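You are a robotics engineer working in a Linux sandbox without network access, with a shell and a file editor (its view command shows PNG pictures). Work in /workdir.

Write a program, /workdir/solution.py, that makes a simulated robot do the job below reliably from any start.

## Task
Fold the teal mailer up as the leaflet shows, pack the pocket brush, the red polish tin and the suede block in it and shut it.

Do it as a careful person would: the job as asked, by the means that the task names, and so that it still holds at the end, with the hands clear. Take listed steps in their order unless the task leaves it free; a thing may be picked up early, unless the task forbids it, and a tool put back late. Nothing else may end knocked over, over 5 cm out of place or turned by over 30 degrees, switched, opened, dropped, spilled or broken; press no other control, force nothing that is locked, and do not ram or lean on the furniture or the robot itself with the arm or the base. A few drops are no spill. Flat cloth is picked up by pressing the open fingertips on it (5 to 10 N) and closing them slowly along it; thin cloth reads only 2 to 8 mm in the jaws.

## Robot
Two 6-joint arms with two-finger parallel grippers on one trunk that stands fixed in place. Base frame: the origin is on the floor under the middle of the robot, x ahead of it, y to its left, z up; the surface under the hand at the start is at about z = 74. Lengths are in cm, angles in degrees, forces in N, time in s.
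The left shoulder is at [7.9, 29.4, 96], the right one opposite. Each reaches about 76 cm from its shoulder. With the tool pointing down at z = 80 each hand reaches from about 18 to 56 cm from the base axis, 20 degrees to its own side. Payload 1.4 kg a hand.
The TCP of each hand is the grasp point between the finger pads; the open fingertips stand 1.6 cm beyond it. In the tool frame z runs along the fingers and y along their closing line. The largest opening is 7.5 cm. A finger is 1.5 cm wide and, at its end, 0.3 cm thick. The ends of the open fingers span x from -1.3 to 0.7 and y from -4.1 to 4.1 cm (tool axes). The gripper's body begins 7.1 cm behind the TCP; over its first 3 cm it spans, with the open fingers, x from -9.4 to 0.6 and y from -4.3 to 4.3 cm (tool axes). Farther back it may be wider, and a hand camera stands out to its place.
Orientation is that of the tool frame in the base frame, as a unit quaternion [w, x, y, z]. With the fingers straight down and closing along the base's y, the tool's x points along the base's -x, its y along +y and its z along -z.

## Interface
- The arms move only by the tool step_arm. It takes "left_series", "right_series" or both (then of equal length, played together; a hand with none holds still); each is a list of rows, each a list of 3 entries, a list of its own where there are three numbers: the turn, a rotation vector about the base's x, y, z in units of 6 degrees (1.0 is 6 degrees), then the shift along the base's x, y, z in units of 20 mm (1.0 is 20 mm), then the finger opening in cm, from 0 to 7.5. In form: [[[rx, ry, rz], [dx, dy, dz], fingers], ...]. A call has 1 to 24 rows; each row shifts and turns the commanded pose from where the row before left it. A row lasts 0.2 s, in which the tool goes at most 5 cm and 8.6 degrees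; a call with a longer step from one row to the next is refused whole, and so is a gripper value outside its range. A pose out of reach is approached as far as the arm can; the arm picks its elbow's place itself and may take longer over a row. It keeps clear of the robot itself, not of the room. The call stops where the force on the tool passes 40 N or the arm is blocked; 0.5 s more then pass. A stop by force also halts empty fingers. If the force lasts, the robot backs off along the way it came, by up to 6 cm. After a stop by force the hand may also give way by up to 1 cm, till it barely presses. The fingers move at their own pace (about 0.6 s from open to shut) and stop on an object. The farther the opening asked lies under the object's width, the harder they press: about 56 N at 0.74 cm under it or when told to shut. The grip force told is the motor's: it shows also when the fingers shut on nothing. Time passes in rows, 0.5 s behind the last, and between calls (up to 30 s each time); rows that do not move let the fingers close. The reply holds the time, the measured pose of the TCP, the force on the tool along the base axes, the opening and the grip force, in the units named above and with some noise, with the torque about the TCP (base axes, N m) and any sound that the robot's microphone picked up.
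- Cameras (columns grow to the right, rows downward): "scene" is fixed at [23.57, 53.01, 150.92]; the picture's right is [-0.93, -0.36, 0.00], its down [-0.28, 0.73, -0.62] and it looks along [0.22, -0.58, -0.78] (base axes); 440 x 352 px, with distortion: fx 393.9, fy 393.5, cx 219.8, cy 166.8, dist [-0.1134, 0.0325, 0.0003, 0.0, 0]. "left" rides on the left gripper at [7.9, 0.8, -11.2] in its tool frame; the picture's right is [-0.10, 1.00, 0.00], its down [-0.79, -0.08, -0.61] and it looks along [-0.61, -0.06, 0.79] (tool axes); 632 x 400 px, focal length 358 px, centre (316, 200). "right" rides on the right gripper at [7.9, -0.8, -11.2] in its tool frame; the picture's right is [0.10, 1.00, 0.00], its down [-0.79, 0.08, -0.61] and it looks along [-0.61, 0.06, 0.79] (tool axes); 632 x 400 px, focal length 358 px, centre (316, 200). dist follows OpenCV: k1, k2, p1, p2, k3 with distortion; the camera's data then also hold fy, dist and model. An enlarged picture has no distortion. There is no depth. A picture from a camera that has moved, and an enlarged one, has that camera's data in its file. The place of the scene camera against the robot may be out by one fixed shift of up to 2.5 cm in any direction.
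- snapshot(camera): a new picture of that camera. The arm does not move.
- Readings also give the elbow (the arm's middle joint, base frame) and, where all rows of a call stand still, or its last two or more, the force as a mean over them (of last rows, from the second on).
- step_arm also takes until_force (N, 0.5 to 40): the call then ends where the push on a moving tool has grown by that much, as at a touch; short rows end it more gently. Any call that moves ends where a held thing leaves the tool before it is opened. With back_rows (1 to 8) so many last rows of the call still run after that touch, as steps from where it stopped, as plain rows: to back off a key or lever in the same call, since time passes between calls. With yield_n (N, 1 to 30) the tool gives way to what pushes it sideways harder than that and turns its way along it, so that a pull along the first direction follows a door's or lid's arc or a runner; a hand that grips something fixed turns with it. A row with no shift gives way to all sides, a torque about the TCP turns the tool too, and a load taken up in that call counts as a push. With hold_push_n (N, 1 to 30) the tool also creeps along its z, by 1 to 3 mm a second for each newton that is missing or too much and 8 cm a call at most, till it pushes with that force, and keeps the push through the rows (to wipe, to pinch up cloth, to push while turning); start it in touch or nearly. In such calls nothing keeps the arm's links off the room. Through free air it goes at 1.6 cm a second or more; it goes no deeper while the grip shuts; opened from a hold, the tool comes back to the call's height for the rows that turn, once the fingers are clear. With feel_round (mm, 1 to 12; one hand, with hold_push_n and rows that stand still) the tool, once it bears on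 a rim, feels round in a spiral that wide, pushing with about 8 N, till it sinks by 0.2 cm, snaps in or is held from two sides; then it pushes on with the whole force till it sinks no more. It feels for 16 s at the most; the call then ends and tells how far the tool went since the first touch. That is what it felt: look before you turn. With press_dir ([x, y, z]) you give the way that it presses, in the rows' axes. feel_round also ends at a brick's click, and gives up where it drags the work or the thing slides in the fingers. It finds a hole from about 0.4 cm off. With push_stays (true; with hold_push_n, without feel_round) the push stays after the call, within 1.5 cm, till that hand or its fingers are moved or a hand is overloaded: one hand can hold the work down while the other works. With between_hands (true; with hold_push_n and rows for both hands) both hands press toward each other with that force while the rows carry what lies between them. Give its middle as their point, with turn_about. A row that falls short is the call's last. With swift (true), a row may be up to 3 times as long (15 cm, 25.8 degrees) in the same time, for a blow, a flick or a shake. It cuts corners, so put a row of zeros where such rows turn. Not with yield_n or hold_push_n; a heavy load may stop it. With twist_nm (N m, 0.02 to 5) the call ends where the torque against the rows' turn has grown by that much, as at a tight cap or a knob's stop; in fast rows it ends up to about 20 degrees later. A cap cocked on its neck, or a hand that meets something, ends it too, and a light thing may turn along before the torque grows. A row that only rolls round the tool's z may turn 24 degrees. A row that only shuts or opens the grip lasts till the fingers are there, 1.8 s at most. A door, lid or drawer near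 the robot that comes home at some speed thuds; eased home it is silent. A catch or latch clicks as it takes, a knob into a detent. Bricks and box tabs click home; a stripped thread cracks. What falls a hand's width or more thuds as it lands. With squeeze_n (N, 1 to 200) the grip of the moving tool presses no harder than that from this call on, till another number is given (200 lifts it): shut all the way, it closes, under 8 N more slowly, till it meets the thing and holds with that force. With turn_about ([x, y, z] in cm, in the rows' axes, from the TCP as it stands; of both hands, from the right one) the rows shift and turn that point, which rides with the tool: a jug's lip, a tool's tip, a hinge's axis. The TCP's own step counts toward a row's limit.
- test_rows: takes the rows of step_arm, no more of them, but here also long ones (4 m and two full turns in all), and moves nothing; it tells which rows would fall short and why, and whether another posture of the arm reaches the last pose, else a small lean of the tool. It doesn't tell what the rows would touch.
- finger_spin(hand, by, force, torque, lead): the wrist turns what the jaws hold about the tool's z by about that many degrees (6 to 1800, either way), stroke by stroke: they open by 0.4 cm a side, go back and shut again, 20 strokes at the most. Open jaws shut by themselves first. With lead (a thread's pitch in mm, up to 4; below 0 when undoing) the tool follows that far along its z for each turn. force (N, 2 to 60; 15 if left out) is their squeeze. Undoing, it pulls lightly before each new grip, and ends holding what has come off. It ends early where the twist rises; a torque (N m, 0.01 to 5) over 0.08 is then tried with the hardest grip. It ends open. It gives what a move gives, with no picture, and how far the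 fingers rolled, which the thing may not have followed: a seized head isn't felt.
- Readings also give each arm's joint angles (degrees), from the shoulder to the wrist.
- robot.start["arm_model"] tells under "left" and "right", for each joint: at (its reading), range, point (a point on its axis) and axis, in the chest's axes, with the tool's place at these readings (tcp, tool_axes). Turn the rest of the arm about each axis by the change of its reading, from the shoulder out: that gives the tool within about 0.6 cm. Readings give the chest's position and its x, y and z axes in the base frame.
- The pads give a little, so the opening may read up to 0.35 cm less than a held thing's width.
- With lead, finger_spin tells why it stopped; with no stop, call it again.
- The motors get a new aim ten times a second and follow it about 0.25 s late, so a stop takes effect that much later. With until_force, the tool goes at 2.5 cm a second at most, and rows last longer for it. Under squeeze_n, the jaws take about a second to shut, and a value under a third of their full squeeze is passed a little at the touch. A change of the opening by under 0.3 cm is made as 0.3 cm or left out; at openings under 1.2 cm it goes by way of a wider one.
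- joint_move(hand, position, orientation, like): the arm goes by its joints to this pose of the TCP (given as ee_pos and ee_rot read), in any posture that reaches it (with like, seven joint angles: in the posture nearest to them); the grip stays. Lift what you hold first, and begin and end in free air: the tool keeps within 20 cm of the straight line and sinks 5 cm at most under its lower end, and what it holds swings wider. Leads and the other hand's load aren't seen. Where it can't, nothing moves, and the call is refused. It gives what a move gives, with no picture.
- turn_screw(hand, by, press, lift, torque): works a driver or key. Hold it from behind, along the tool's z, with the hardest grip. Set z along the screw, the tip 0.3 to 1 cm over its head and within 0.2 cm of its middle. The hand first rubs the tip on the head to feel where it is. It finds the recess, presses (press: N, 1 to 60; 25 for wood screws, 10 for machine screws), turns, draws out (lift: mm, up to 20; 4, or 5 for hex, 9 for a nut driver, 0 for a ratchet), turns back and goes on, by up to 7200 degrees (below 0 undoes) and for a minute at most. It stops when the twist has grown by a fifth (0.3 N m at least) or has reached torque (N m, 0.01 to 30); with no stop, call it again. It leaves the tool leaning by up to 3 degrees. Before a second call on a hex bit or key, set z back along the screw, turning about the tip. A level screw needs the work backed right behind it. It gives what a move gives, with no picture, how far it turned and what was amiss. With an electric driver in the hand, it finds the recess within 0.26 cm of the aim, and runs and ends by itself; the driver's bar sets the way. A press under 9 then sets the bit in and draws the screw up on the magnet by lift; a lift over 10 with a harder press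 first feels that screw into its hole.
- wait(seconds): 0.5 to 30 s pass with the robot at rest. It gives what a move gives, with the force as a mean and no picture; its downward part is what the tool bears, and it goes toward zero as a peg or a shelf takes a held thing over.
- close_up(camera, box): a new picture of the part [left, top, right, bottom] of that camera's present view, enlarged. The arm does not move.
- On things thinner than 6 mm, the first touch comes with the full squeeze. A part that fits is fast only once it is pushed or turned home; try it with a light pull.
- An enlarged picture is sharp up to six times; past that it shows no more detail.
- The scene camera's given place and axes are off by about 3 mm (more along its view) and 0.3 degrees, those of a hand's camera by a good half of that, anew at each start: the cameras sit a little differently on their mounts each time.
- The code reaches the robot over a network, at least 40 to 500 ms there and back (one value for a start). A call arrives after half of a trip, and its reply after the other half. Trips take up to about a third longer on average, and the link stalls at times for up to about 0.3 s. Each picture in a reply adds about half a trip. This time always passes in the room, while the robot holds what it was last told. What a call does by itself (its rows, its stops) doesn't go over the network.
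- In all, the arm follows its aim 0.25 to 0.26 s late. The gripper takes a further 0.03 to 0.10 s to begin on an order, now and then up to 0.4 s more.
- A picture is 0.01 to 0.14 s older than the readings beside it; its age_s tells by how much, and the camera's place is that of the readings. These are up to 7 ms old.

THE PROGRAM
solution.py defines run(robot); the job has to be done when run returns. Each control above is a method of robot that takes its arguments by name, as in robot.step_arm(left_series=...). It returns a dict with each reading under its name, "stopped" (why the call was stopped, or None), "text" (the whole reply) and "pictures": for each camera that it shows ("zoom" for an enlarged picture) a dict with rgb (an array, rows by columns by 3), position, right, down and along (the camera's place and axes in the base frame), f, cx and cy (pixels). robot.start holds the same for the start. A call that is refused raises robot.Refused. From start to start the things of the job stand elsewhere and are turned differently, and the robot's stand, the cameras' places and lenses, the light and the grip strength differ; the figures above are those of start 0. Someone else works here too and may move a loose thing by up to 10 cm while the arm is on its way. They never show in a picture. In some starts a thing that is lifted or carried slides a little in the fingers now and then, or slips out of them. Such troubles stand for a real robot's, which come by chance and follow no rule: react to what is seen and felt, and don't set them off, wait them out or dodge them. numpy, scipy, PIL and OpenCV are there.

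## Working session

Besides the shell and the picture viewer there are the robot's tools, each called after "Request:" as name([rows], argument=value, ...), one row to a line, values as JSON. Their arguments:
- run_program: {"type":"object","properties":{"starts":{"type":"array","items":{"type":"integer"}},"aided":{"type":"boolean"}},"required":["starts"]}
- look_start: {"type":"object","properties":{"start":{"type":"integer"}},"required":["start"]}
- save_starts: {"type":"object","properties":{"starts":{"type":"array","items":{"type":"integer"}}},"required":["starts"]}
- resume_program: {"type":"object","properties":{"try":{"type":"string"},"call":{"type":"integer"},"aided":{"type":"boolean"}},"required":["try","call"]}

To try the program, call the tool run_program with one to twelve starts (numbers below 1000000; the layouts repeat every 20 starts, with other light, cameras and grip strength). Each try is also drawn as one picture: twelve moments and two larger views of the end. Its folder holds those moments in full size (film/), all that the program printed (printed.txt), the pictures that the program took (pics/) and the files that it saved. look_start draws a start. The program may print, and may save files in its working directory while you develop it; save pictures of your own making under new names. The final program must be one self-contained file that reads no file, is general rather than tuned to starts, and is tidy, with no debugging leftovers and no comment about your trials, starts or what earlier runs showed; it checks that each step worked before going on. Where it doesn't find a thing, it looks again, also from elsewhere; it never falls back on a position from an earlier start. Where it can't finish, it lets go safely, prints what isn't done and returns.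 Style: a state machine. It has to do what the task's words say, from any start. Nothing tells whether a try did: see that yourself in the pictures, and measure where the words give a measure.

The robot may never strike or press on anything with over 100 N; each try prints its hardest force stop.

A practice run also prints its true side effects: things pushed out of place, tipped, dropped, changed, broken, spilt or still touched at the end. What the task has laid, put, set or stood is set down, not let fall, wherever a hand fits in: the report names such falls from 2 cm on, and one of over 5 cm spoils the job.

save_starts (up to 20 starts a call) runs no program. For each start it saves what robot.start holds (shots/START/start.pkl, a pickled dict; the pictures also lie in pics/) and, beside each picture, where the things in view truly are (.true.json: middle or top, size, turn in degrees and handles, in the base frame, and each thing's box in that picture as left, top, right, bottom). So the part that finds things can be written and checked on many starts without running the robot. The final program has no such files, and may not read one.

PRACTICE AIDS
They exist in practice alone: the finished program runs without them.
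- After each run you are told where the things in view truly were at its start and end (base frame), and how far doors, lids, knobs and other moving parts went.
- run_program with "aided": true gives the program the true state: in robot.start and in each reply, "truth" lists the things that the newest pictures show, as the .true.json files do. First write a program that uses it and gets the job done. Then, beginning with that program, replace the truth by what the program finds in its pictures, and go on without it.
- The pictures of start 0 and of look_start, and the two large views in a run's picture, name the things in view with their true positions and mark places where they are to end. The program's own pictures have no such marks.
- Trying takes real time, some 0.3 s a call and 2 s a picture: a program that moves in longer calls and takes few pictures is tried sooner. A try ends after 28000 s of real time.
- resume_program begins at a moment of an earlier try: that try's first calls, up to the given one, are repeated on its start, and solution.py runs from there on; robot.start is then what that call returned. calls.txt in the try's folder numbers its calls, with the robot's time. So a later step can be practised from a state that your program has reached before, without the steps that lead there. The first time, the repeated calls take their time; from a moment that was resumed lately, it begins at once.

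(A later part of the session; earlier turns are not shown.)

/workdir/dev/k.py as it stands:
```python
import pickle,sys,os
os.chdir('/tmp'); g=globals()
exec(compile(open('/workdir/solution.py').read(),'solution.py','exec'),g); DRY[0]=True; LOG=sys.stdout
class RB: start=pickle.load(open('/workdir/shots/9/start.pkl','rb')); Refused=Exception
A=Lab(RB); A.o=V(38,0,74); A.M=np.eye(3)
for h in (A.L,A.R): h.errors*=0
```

```bash
cd /workdir; cat dev/collect.py dev/fake.py dev/cal1.py dev/cal4.py dev/tips.py dev/v.sh dev/b.sh dev/mont.py
```

```text
import pickle,itertools
CAMERA=np.array([7.9,0,-11.2]); GAZE=unit([-.42,0,.91])
def run(robot):
    B=Body(robot); D=[]; T={}
    def keep(h,r,name):
        for t in r.get('truth',[]): T[t['name']]=t
        D.append((h.side if h else 0,h.q.copy() if h else None,h.reading if h else None,r['pictures'][name],{k:(x.q.copy(),x.gap) for k,x in B.hands.items()}))
    H=B.hands
    for s in (1,-1): keep(H[s],robot.start,H[s].name)
    def snap(h): keep(h,robot.snapshot(camera=h.name),h.name)
    for (x,y,z),l in (((30,15,97),0),((43,17,100),-15),((45,40,99),-15),((33,42,96),0)):
        B.play({h:h.swing([(np.array([x,y*s,z],float),leaning(l,0,-X),7.5,None)]) for s,h in H.items()})
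        for h in H.values(): snap(h)
    keep(None,robot.snapshot(camera='scene'),'scene')
    m=T['teal mailer']; tgt=np.r_[m['centre'][:2],74]+turn((m['yaw']+90)*Z)@[4,0,0]
    for s,h in H.items():
        o=arm_balls(H[-s],H[-s].aim,7.5)
        for la,lb,cam in ((-10,25,s*Y),(-25,0,s*Y),(0,10,s*Y),(-5,5,-X),(-25,10,-X),(-10,25,-X),(0,48,-X),(-10,55,-s*Y)):
            R=leaning(la,lb*s,cam); p=tgt-33*R@GAZE-R@(CAMERA-FINGERTIP); q=h.joints_for(p,R,5)
            if q is None: continue
            way=h.swing([(p,R,7.5,None)])
            if min(min(room_between(b,o),room_to_stand(b),room_to_table(b),58-b[:,0].max()) for b in (arm_balls(h,w[0],7.5) for w in way))<2.5: continue
            B.play({h:way}); snap(h)
        B.play({h:h.swing([(h.goal[0]+[0,4*s,6],leaning(-5,15*s,-X),7.5,None),(np.array([33,42*s,96.]),leaning(0,0,-X),7.5,None)])}) if h.joints_for(h.goal[0]+[0,4*s,6],leaning(-5,15*s,-X)) is not None else B.play({h:h.swing([(np.array([33,42*s,96.]),leaning(0,0,-X),7.5,None)])})
    pickle.dump((T,D),open('survey.pkl','wb'))
import pickle,sys,os,json,glob,numpy as np
from scipy.spatial.transform import Rotation as Ro
class Fake:
    Refused=type('Refused',(Exception,),{})
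    def __init__(s,n):
        s.start=pickle.load(open(f'/workdir/shots/{n}/start.pkl','rb')); T={}
        for f in glob.glob(f'/workdir/shots/{n}/pics/*.true.json'):
            d=json.load(open(f))
            for t in (d if isinstance(d,list) else d.get('things',d)): T[t['name']]=t
        s.start['truth']=list(T.values()); s.r=dict(s.start); s.rows=0
    def step_arm(s,**k):
        r=s.r=dict(s.r,pictures={})
        for h in ('left','right'):
            for w,d,g in k.get(h+'_series',[]):
                assert np.linalg.norm(w)*6<=8.6 and np.linalg.norm(d)*2<=5 and 0<=g<=7.5,(w,d,g)
                r[h+'_ee_pos']=np.array(r[h+'_ee_pos'])+2*np.array(d); r[h+'_finger_gap']=g
                r[h+'_ee_rot']=np.roll((Ro.from_rotvec(6*np.array(w),degrees=True)*Ro.from_quat(np.roll(r[h+'_ee_rot'],-1))).as_quat(),1)
        s.rows+=max(len(k.get(h+'_series',[])) for h in ('left','right'))+3
        return r
    def snapshot(s,camera): return {'pictures':{camera:s.start['pictures'][camera]},'stopped':None}
if __name__=='__main__':
    os.chdir('/tmp'); g={}; exec(compile(open('/workdir/solution.py').read(),'solution.py','exec'),g)
    for n in sys.argv[1:]: f=Fake(int(n)); g['run'](f); print(n,'rows',f.rows,end='; ')
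import sys,pickle
exec(open('dev/k.py').read()); exec(open('dev/model.py').read())
from scipy.ndimage import map_coordinates
np.set_printoptions(precision=2,suppress=True,linewidth=150)
def fitcam(c,o,yaw,dbg=None):
    """true camera pose from flat blank at (o,yaw)"""
    rgb=cv2.GaussianBlur(c['rgb'].astype(np.float32),(0,0),.7); r,g,b=rgb.transpose(2,0,1)
    teal=(g-r)/(g+r+12); lin=g-r; wood=(r-b)/(r+b+12)
    M=rz(yaw); P=(EDGE_PLACE+[0,0,CARD])@M.T+[*o,TABLE]; O=EDGE_OUT@M.T
    # outline only
    polys=[np.array(v[3],np.float32) for v in PANELS.values()]
    keep=np.array([all(cv2.pointPolygonTest(pl,tuple((p+.3*n)[:2].astype(float)),False)<0 for pl in polys) for p,n in zip(EDGE_PLACE,EDGE_OUT)])
    P,O=P[keep],O[keep]; Tn=np.cross([0,0,1],O)
    C0=np.c_[c['right'],c['down'],c['along']]; p0=c['position']; piv=p0+C0@[0,-1.5,15]
    def cam(x): R=turn(x[3:]); return piv+R@(p0-piv)+x[:3],R@C0
    def pr(x,P):
        p,C=cam(x); d=(P-p)@C; return d[:,:2]/np.maximum(d[:,2:],1e-3)*c['f']+[c['cx']-.5,c['cy']-.5]
    x=np.zeros(6); H,W=teal.shape
    for L,sc in ((40,12),(30,6),(20,3),(10,1.5),(5,.7),(4,.5),(3,.4)):
        u=pr(x,P); t=pr(x,P+.05*Tn)-u; n=np.c_[t[:,1],-t[:,0]]; n/=np.linalg.norm(n,axis=1,keepdims=True)+1e-9
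        n*=np.sign(((pr(x,P+.05*O)-u)*n).sum(1))[:,None]
        S=np.arange(-L-4,L+4.1,.5); X=u[:,None]+S[None,:,None]*n[:,None]
        sm=lambda im: map_coordinates(im,[X[...,1],X[...,0]],order=1,cval=np.nan)
        T,Li,Wd=sm(teal),sm(lin),sm(wood)
        gr=Li[:,7:-9]-Li[:,9:-7]; ok=(T[:,2:-14]>.13)&(Wd[:,16:]>.12)&(T[:,14:-2]<.08)
        sc_=np.where(ok,gr,-1)/(1+(S[8:-8]/L)**2); k=np.nan_to_num(sc_,nan=-1).argmax(1); i=np.arange(len(k)); good=(sc_[i,k]>1)&(k>0)&(k<gr.shape[1]-1)
        k=np.clip(k,1,gr.shape[1]-2); a,b_,d=gr[i,k-1],gr[i,k],gr[i,k+1]
        off=S[8:-8][k]+.5*np.clip(.5*(a-d)/(a-2*b_+d-1e-9),-1,1); good&=np.isfinite(off)
        Pg,ng,tg=P[good],n[good],(u+off[:,None]*n)[good]
        if good.sum()<20: return None
        for it in range(6):
            f=lambda x:((pr(x,Pg)-tg)*ng).sum(1)
            e=f(x); J=np.array([(f(x+1e-3*v)-e)/1e-3 for v in np.eye(6)]).T
            w=1/(1+(e/sc)**2)/sc**2/4; Pm=np.diag(1/np.array([1,1,1,4,4,4.])**2)
            Hs=J.T@(J*w[:,None])+Pm
            x=x-np.linalg.solve(Hs,J.T@(w*e)+Pm@x)
    if dbg is not None:
        im=c['rgb'].copy()
        for q in pr(x,P): cv2.circle(im,tuple(np.int32(np.clip(q,-999,999)+.5)),1,(255,0,0),-1)
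        for q in tg: cv2.circle(im,tuple(np.int32(q+.5)),1,(255,255,0),-1)
        dbg.append(im)
    return x,cam(x),Hs,(np.abs(e)<1).sum(),np.median(np.abs(e))
if __name__=='__main__':
  out={}
  for s in (0,9,14):
    T,D=pickle.load(open(f'runs/012_start{s}/cal.pkl','rb'))
    m=T['teal mailer']; d=np.array(T['teal mailer left inner wall']['handles'][0])-T['teal mailer right inner wall']['handles'][0]; yaw=np.degrees(np.arctan2(-d[0],d[1]))
    dbg=[]; out[s]=[]
    for h,c,r,p in D:
        if p is None: continue
        f=fitcam(p,m['centre'][:2],yaw,dbg)
        if f is None: print('none'); continue
        q=ik(h,r[h+'_ee_pos'],quat(r[h+'_ee_rot']))
        if s==0 and len(out[s])%3==0: print(s,h[0],q.round(0),f[0],f[3],round(f[4],2),np.sqrt(np.diag(np.linalg.inv(f[2]))))
        out[s].append((h,q,ik(h,*c),{k:v for k,v in p.items() if k!='rgb'},f))
    if s==0: cv2.imwrite('view/a.png',cv2.resize(np.vstack([np.hstack(dbg[i:i+3]) for i in (0,30)]),None,fx=.8,fy=.8)[...,::-1])
  pickle.dump(out,open('dev/calfit.pkl','wb'))
import sys,pickle
src=open('dev/cal2.py').read().split("if __name__")[0]; exec(src)
src=open('dev/cal3.py').read().rsplit("if __name__",1)[0].split('\n',2)[2]; exec(src)
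TIPS={(0,'left'):[225.12,162.5,412.64,146.75],(9,'left'):[221.31,160.5,415.34,144.5],(14,'left'):[223.77,160.5,413.66,145.25],(0,'right'):[218.02,135.5,416.96,152.5],(9,'right'):[221.25,141.,417.07,157.75],(14,'right'):[221.71,142.75,416.34,160.25]}
S={(s,h):data(s,h) for s in D for h in SIDE}
names=S[0,'left'][0]; w=1/np.array([.1,.1,.1,.2,.2,.2])
for (s,h),t in TIPS.items():
    _,q,_,c,_=[e for e in D[s] if e[0]==h][0]; p,R=fk(h,q); C=R.T@np.c_[c['right'],c['down'],c['along']]; cp=R.T@(c['position']-p)
    def f(x):
        d=(np.array([[.55,-3.93,1.6],[.55,3.93,1.6]])-cp-x)@C
        return (d[:,:2]/d[:,2:]*c['f']+[316,200]).ravel()-t
    r=least_squares(f,np.zeros(3)); TIPS[s,h]=r.x; print(s,h,r.x,r.fun)
own=['off%d'%j for j in range(6)]+'btx bty btz brx bry brz mtx mty mtz mrx mry mrz'.split()
sig=np.array([1,1,1,3,3,3,1,.3,.3,.5,.5,.5,.03,.03,.03,.15,.15,.15])
def fit(shared,own=own,sig=sig,show=False):
    so=[names.index(n) for n in own]; ss=[names.index(n) for n in shared]; n=len(so); N=n*6+len(ss); A=[];b=[]
    for i,(k,(_,X,Y)) in enumerate(S.items()):
        M=np.zeros((len(X)*6,N)); Xw=(X*w[:,None]).reshape(len(M),-1); M[:,i*n:i*n+n]=Xw[:,so]; M[:,6*n:]=Xw[:,ss]; A.append(M); b.append((Y*w).ravel())
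    for i,k in enumerate(S):
        M=np.zeros((n,N)); M[:,i*n:i*n+n]=np.diag(1/sig); m=np.zeros(n); m[12:15]=TIPS[k]; A.append(M); b.append(m/sig)
    M=np.zeros((len(ss),N)); M[:,6*n:]=np.eye(len(ss))*.1; A.append(M); b.append(np.zeros(len(ss)))
    x=np.linalg.lstsq(np.vstack(A),np.concatenate(b),rcond=None)[0]; e=np.vstack(A)@x-np.concatenate(b)
    if show:
        for i,k in enumerate(S): print(k,x[i*n:i*n+n],((A[i]@x-b[i]).reshape(-1,6)/w).std(0))
        print(shared,x[6*n:])
    return e@e
sh=[]; print(fit(sh,show=True))
for it in range(4):
    sc=sorted((fit(sh+[n]),n) for n in names if n not in sh); print([(n,round(v)) for v,n in sc[:4]]); sh.append(sc[0][1])
print(fit(['flex1','flex2','flex3','flex4'],show=True))
o=list(own); sg=sig
for it in range(4):
    sc=sorted((fit(['flex3','flex4'],o+[n],np.r_[sg,.5]),n) for n in names if n not in o); print([(n,round(v)) for v,n in sc[:4]]); o.append(sc[0][1]); sg=np.r_[sg,.5]
print(fit(['flex3','flex4'],o,sg,True))
import sys,pickle
exec(open('dev/cal2.py').read().split("if __name__")[0])
np.set_printoptions(precision=2,suppress=True,linewidth=170)
def tip(green,u,v):
    x0,y0=int(u)-22,int(v)-22
    p=cv2.resize(green[y0:y0+48,x0:x0+44],None,fx=4,fy=4,interpolation=cv2.INTER_CUBIC)
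    lo,hi=np.percentile(p[-40:],15),np.median(p[:40])
    if hi<1.5*lo+10: return [np.nan]*2
    n,lab=cv2.connectedComponents((p<(lo+hi)/2).astype(np.uint8)); k=np.bincount(lab[-1],minlength=2)[1:].argmax()+1
    ys,xs=np.nonzero(lab==k); top=np.sort(ys)[12]
    if top<4: return [np.nan]*2
    return x0+(xs[ys<top+24].mean()+.5)/4,y0+top/4
G={'left':[(226,162),(413,147)],'right':[(219,147),(406,162)]}
for h in SIDE:
  A=[]
  for s in range(20):
    c=pickle.load(open(f'shots/{s}/start.pkl','rb'))['pictures'][h]
    A.append(np.ravel([tip(c['rgb'][...,1].astype(np.float32),*g) for g in G[h]]))
  A=np.array(A); print(h,np.nanmedian(A,0),np.nanstd(A,0),np.isnan(A).sum(0))
  for s in (0,9,14):
    T,E=pickle.load(open(f'runs/012_start{s}/cal.pkl','rb'))
    m=np.percentile(np.array([p['rgb'][...,1] for hh,c,r,p in E if p and hh==h][:6]),80,axis=0).astype(np.float32)
    print(s,np.ravel([tip(m,*g) for g in G[h]]),A[s])
  sd=SIDE[h]; al=np.array([-.610,-.060*sd,.790]); r=np.array([-.098*sd,.995,0]); d=np.cross(al,r)
  for y in (-3.85,3.85):
    v=np.array([.6,y,1.6])-[7.9,.78*sd,-11.24]; print(316+358.4*(v@r)/(v@al),200+358.4*(v@d)/(v@al))
#!/bin/bash
# v.sh cols scale : log + montage of last run
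cd /workdir; R=$(ls -d runs/* | tail -1); cut -c1-${W:-230} $R/log.txt; P=$(ls $R/pics/*.png | grep -v /000_); [ -n "$P" ] && python3 dev/mont.py view/a.png ${1:-3} ${2:-1} $P; true
#!/bin/bash
cd /workdir; (cat dev/src/[a-w]_*.py; python3 - $RES <<'P'
import sys,glob,pickle
a=sys.argv[1:]; print('RESUMED=%r; RES0=%s'%((pickle.load(open(glob.glob('runs/%s_*/told.pkl'%a[0])[0],'rb'))[int(a[1])],a[1]) if a else (None,0)))
P
cat dev/src/x_harness.py dev/skills.py dev/sk2.py dev/sk3.py dev/sk4.py dev/$1.py; echo "run=safely(run)") > solution.py; python3 -c "import ast;ast.parse(open('solution.py').read())"
import sys,glob
from PIL import Image, ImageDraw
# usage: mont.py out cols scale files...
out,cols,sc=sys.argv[1],int(sys.argv[2]),float(sys.argv[3]); fs=sys.argv[4:]
ims=[Image.open(f).convert('RGB') for f in fs]
ims=[i.resize((int(i.width*sc),int(i.height*sc)),Image.LANCZOS) for i in ims]
w=max(i.width for i in ims);h=max(i.height for i in ims)
W=Image.new('RGB',(w*min(cols,len(ims)),h*((len(ims)+cols-1)//cols)))
D=ImageDraw.Draw(W)
for k,(i,f) in enumerate(zip(ims,fs)):
    W.paste(i,((k%cols)*w,(k//cols)*h)); D.text(((k%cols)*w+3,(k//cols)*h+3),f.split('/')[-1][:-4],fill=(255,255,0))
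W.save(out)
```

```bash
cd /workdir; ls runs | tail -14; ls runs/066_start4/pics | head -60 | tr '\n' ' '; for r in runs/05[6-9]* runs/06[0-4]*; do echo; echo $r $(ls $r/pics | grep -E 'left|right' | grep png | tr '\n' ' '); done; python3 - <<'P'
import json,glob
for n in range(20):
    T={}
    for f in glob.glob(f'shots/{n}/pics/*.true.json'):
        d=json.load(open(f))
        for t in (d if isinstance(d,list) else d.get('things',d)): T[t['name']]=t
    if n==0: print([k for k in T if 'teal mailer ' not in k]); print({k:v for k,v in T.items() if 'leaf' in k})
    print(n,' | '.join('%s %s %s'%(k.split()[-1],[round(x) for x in t.get('centre',t.get('top',[0,0]))[:2]],round(t.get('yaw',0))) for k,t in sorted(T.items()) if 'teal mailer ' not in k))
P
df -h /workdir | tail -1
```

```text
062_start9
063_start9
064_start9
065_start0
065_start1
065_start2
065_start3
065_start4
065_start5
065_start6
065_start7
065_start8
065_start9
066_start4
000_left.json 000_left.png 000_right.json 000_right.png 000_scene.json 000_scene.png 002_left.json 002_left.png 003_right.json 003_right.png 005_left.json 005_left.png 006_right.json 006_right.png 009_left.json 009_left.png 010_right.json 010_right.png 012_left.json 012_left.png 013_right.json 013_right.png 014_scene.json 014_scene.png 016_left.json 016_left.png 019_left.json 019_left.png 021_left.json 021_left.png 024_left.json 024_left.png 026_left.json 026_left.png 029_left.json 029_left.png 033_right.json 033_right.png 036_right.json 036_right.png 038_right.json 038_right.png 041_right.json 041_right.png 043_right.json 043_right.png 
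runs/056_start9

runs/057_start9

runs/058_start9

runs/059_start9

runs/060_start9

runs/061_start9

runs/062_start9 237_right.png 256_left.png 259_right.png

runs/063_start9

runs/064_start9 284_left.png 293_left.png
['teal mailer', 'pocket brush', 'red polish tin', 'suede block']
{}
0 brush [56, 25] -64 | tin [50, -11] -119 | block [40, -21] -17 | mailer [34, 4] -84
1 brush [63, 31] 105 | tin [57, -35] -175 | block [68, -20] -95 | mailer [43, -3] -100
2 brush [60, 28] -168 | tin [56, -24] 126 | block [38, -26] -173 | mailer [28, 1] -120
3 brush [50, 17] -76 | tin [56, -26] -64 | block [44, -29] 125 | mailer [28, -7] -118
4 brush [65, 31] -81 | tin [63, -4] -29 | mailer [47, 13] -113
5 brush [53, -6] 30 | tin [41, -10] 143 | block [39, -22] 146 | mailer [46, 38] -50
6 brush [40, 41] 95 | tin [40, -30] -51 | block [43, -21] 6 | mailer [34, 7] -150
7 brush [59, 41] -9 | tin [43, -22] -23 | block [42, -13] -69 | mailer [32, 11] -73
8 brush [61, 29] 73 | tin [56, -11] 11 | block [63, 9] 17 | mailer [38, 4] -63
9 brush [53, 19] -10 | tin [65, -40] 12 | block [44, -29] 52 | mailer [41, -4] -112
10 brush [51, 19] -58 | tin [61, -32] -29 | block [64, -4] 22 | mailer [45, -6] -74
11 brush [47, 24] 109 | tin [51, -20] 28 | block [47, -29] -136 | mailer [32, 2] -106
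12 brush [48, 37] 73 | tin [34, -26] 99 | block [58, -7] 106 | mailer [27, 2] -78
13 brush [50, 29] 169 | tin [36, -29] -56 | block [54, -37] -2 | mailer [31, 7] -61
14 brush [50, 29] -73 | tin [39, -32] -148 | block [58, -18] -126 | mailer [40, 3] -59
15 brush [42, 25] -42 | tin [40, -28] 58 | block [28, -28] 34 | mailer [29, 16] -67
16 brush [55, 26] -135 | tin [59, -22] 151 | block [46, -28] 141 | mailer [46, -2] -115
17 brush [41, 29] -20 | tin [34, -29] 92 | block [46, -26] -125 | mailer [39, -1] 106
18 brush [39, 34] -141 | tin [60, -32] 62 | block [59, -13] 78 | mailer [44, -8] -55
19 brush [61, 28] 155 | tin [33, -31] 1 | block [49, -18] 114 | mailer [35, 20] -125
/dev/vda        252G  2.0G   80G   3% /
```

```bash
cd /workdir; P=$(ls runs/066_start4/pics/*.png | sed -n '4,12p'); python3 dev/mont.py view/a.png 3 0.8 $P
```

```text
(no output)
```

View /workdir/view/a.png

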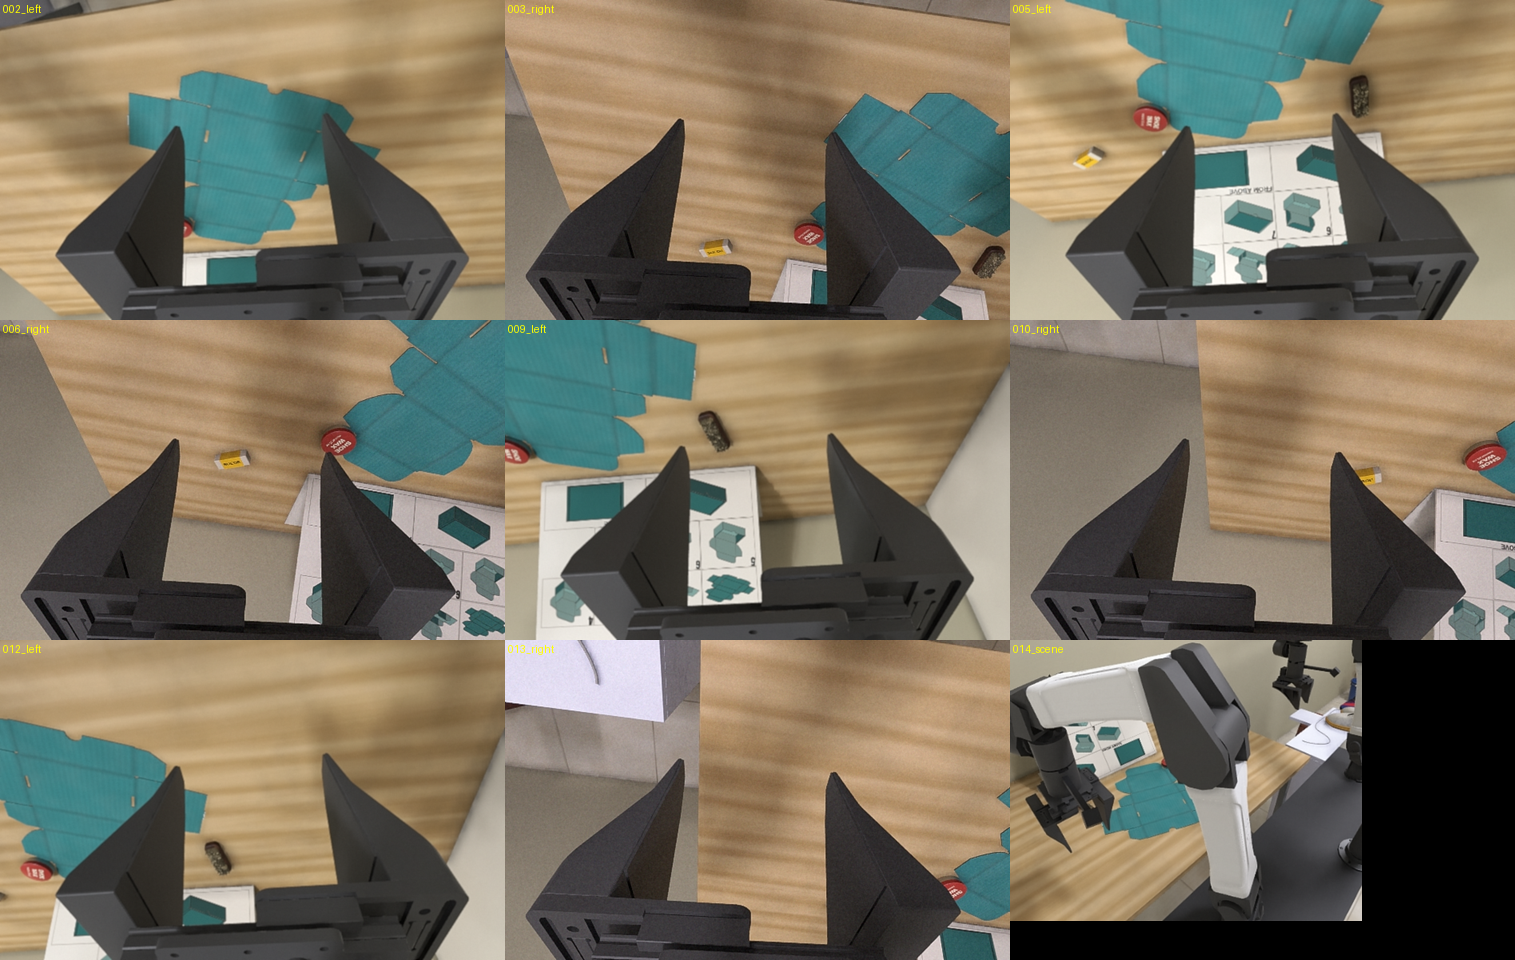

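```bash
cd /workdir; python3 dev/mont.py view/a.png 2 1.0 runs/062_start9/pics/237_right.png runs/062_start9/pics/256_left.png runs/062_start9/pics/259_right.png runs/064_start9/pics/293_left.png; python3 dev/mont.py view/b.png 5 0.7 $(for i in $(seq 0 19); do ls shots/$i/pics/*scene.png; done)
```

```text
(no output)
```

View /workdir/view/a.png

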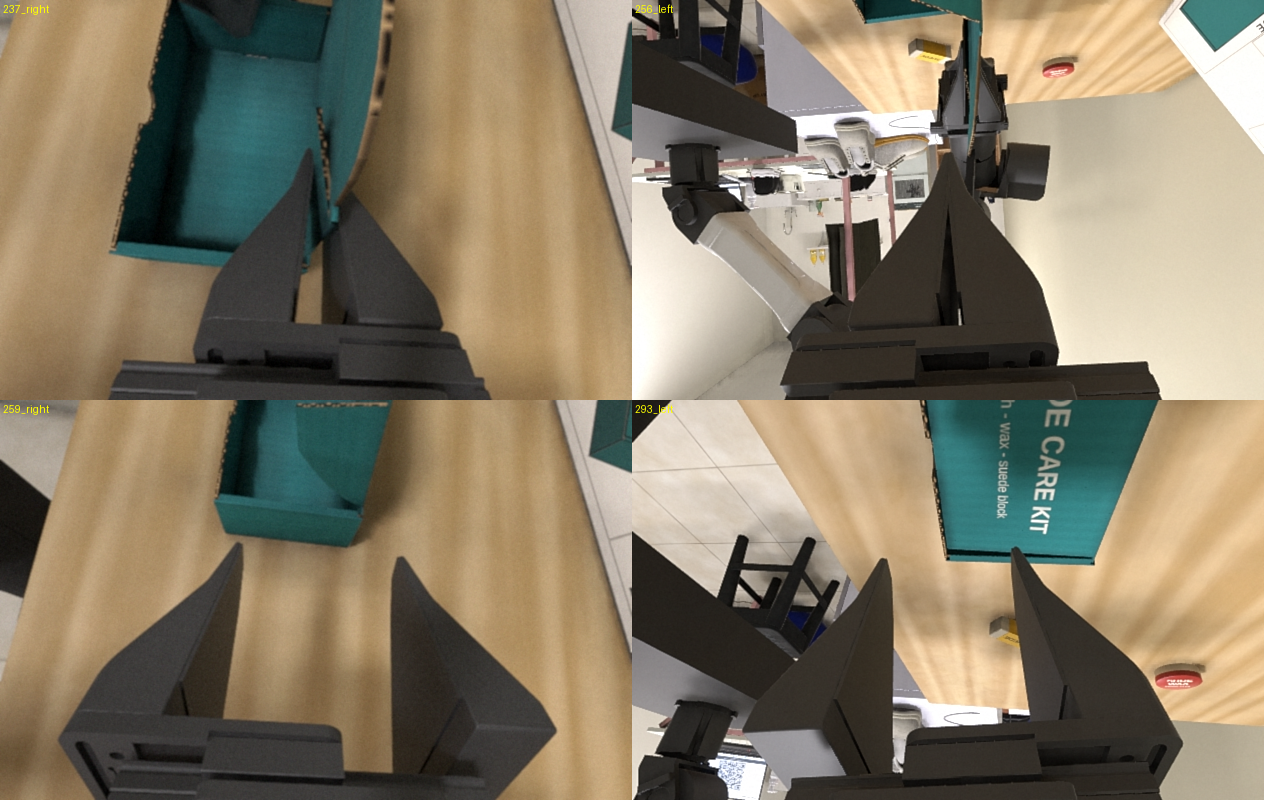

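View /workdir/view/b.png

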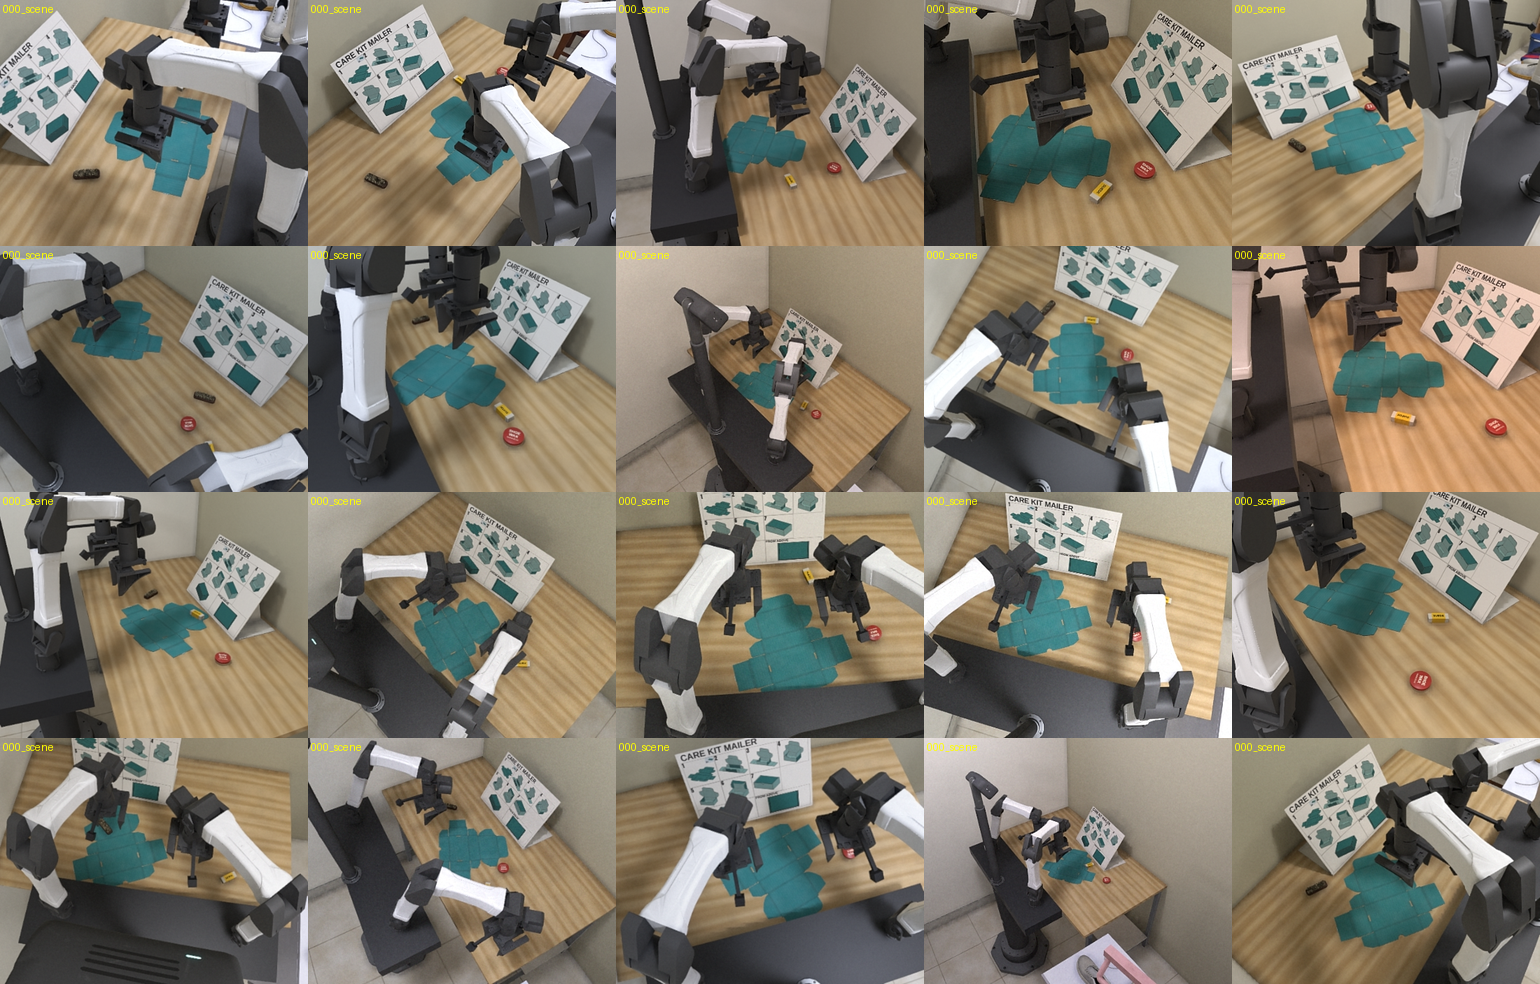

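```bash
cd /workdir
python3 - <<'P'
import pickle,numpy as np
for n in range(20):
    s=pickle.load(open(f'shots/{n}/start.pkl','rb'))
    print(n,[(round(s['pictures'][h]['f'],1),s['pictures'][h]['cx'],s['pictures'][h]['cy'],'dist' in s['pictures'][h] and s['pictures'][h]['dist']) for h in ('left','right')],end=' ') if n<5 else None
print(list(s.keys())); print({k:v for k,v in s['pictures']['left'].items() if k!='rgb'})
print({(round(pickle.load(open(f'shots/{n}/start.pkl','rb'))['pictures'][h]['f'])) for n in range(20) for h in ('left','right')})
T,D=pickle.load(open('runs/066_start4/survey.pkl','rb'))
for k in ('teal mailer','pocket brush','red polish tin','suede block','teal mailer lid'): print(T[k])
P
grep -h "NOTE\|STOP" runs/05[6-9]*/log.txt runs/06[0-4]*/log.txt | cut -c1-200 | sort | uniq | head -12; grep -n "^def \|^from\|^import" dev/k.py; tail -5 runs/064_start9/calls.txt | cut -c1-200
```

```text
0 [(358.4, 316.0, 200.0, False), (358.4, 316.0, 200.0, False)] 1 [(358.4, 316.0, 200.0, False), (358.4, 316.0, 200.0, False)] 2 [(358.4, 316.0, 200.0, False), (358.4, 316.0, 200.0, False)] 3 [(358.4, 316.0, 200.0, False), (358.4, 316.0, 200.0, False)] 4 [(358.4, 316.0, 200.0, False), (358.4, 316.0, 200.0, False)] ['stopped', 'text', 'time', 'left_ee_pos', 'left_ee_rot', 'left_contact_force', 'left_wrist_torque', 'left_finger_gap', 'left_gripper_force', 'left_joint angles', 'left_elbow', 'right_ee_pos', 'right_ee_rot', 'right_contact_force', 'right_wrist_torque', 'right_finger_gap', 'right_gripper_force', 'right_joint angles', 'right_elbow', 'chest position', 'chest axes', 'pictures', 'arm_model']
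{'position': array([ 21.32,  16.89, 112.27]), 'right': array([0.1008, 0.9949, 0.0058]), 'down': array([ 0.782 , -0.0828,  0.6178]), 'along': array([ 0.6151, -0.0578, -0.7864]), 'f': 358.4, 'cx': 316.0, 'cy': 200.0, 'age_s': 0.093}
{358}
{'name': 'teal mailer', 'centre': [47.2, 13.2, 74.1], 'size': [16.1, 9.7, 0.2], 'yaw': -113.0, 'tilt': 0, 'foot_top_z': [74.0, 74.2]}
{'name': 'pocket brush', 'centre': [64.8, 30.8, 75.0], 'size': [2.8, 8.0, 2.0], 'yaw': -81.0, 'tilt': 0, 'foot_top_z': [74.0, 76.0]}
{'name': 'red polish tin', 'centre': [62.8, -3.9, 74.9], 'size': [5.4, 5.4, 1.8], 'yaw': -29.0, 'tilt': 0, 'foot_top_z': [74.0, 75.8]}
{'name': 'suede block', 'centre': [70.9, -20.6, 74.9], 'size': [2.4, 6.2, 1.8], 'yaw': 25.0, 'tilt': 0, 'foot_top_z': [74.0, 75.8]}
{'name': 'teal mailer lid', 'centre': [60.8, 7.4, 74.1], 'moves': 'turns', 'axis': [-0.39, -0.92, 0.0], 'pivot': [56.5, 9.2, 74.1], 'now': -0.0, 'shut_open': [90.0, 0.0]}
NOTE 10 {'the right forearm leant on something, up to 6 N': ''}
NOTE 3 {'heard': 'click'}
NOTE 4 {'heard': 'click'}
NOTE 4 {'the right forearm leant on something, up to 7 N': ''}
NOTE 5 {'the right forearm leant on something, up to 7 N': ''}
1:import pickle,sys,os
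236 504.2 s step_arm
237 507.4 s step_arm
238 507.7 s snapshot
239 512.6 s step_arm
240 512.8 s close_up
```

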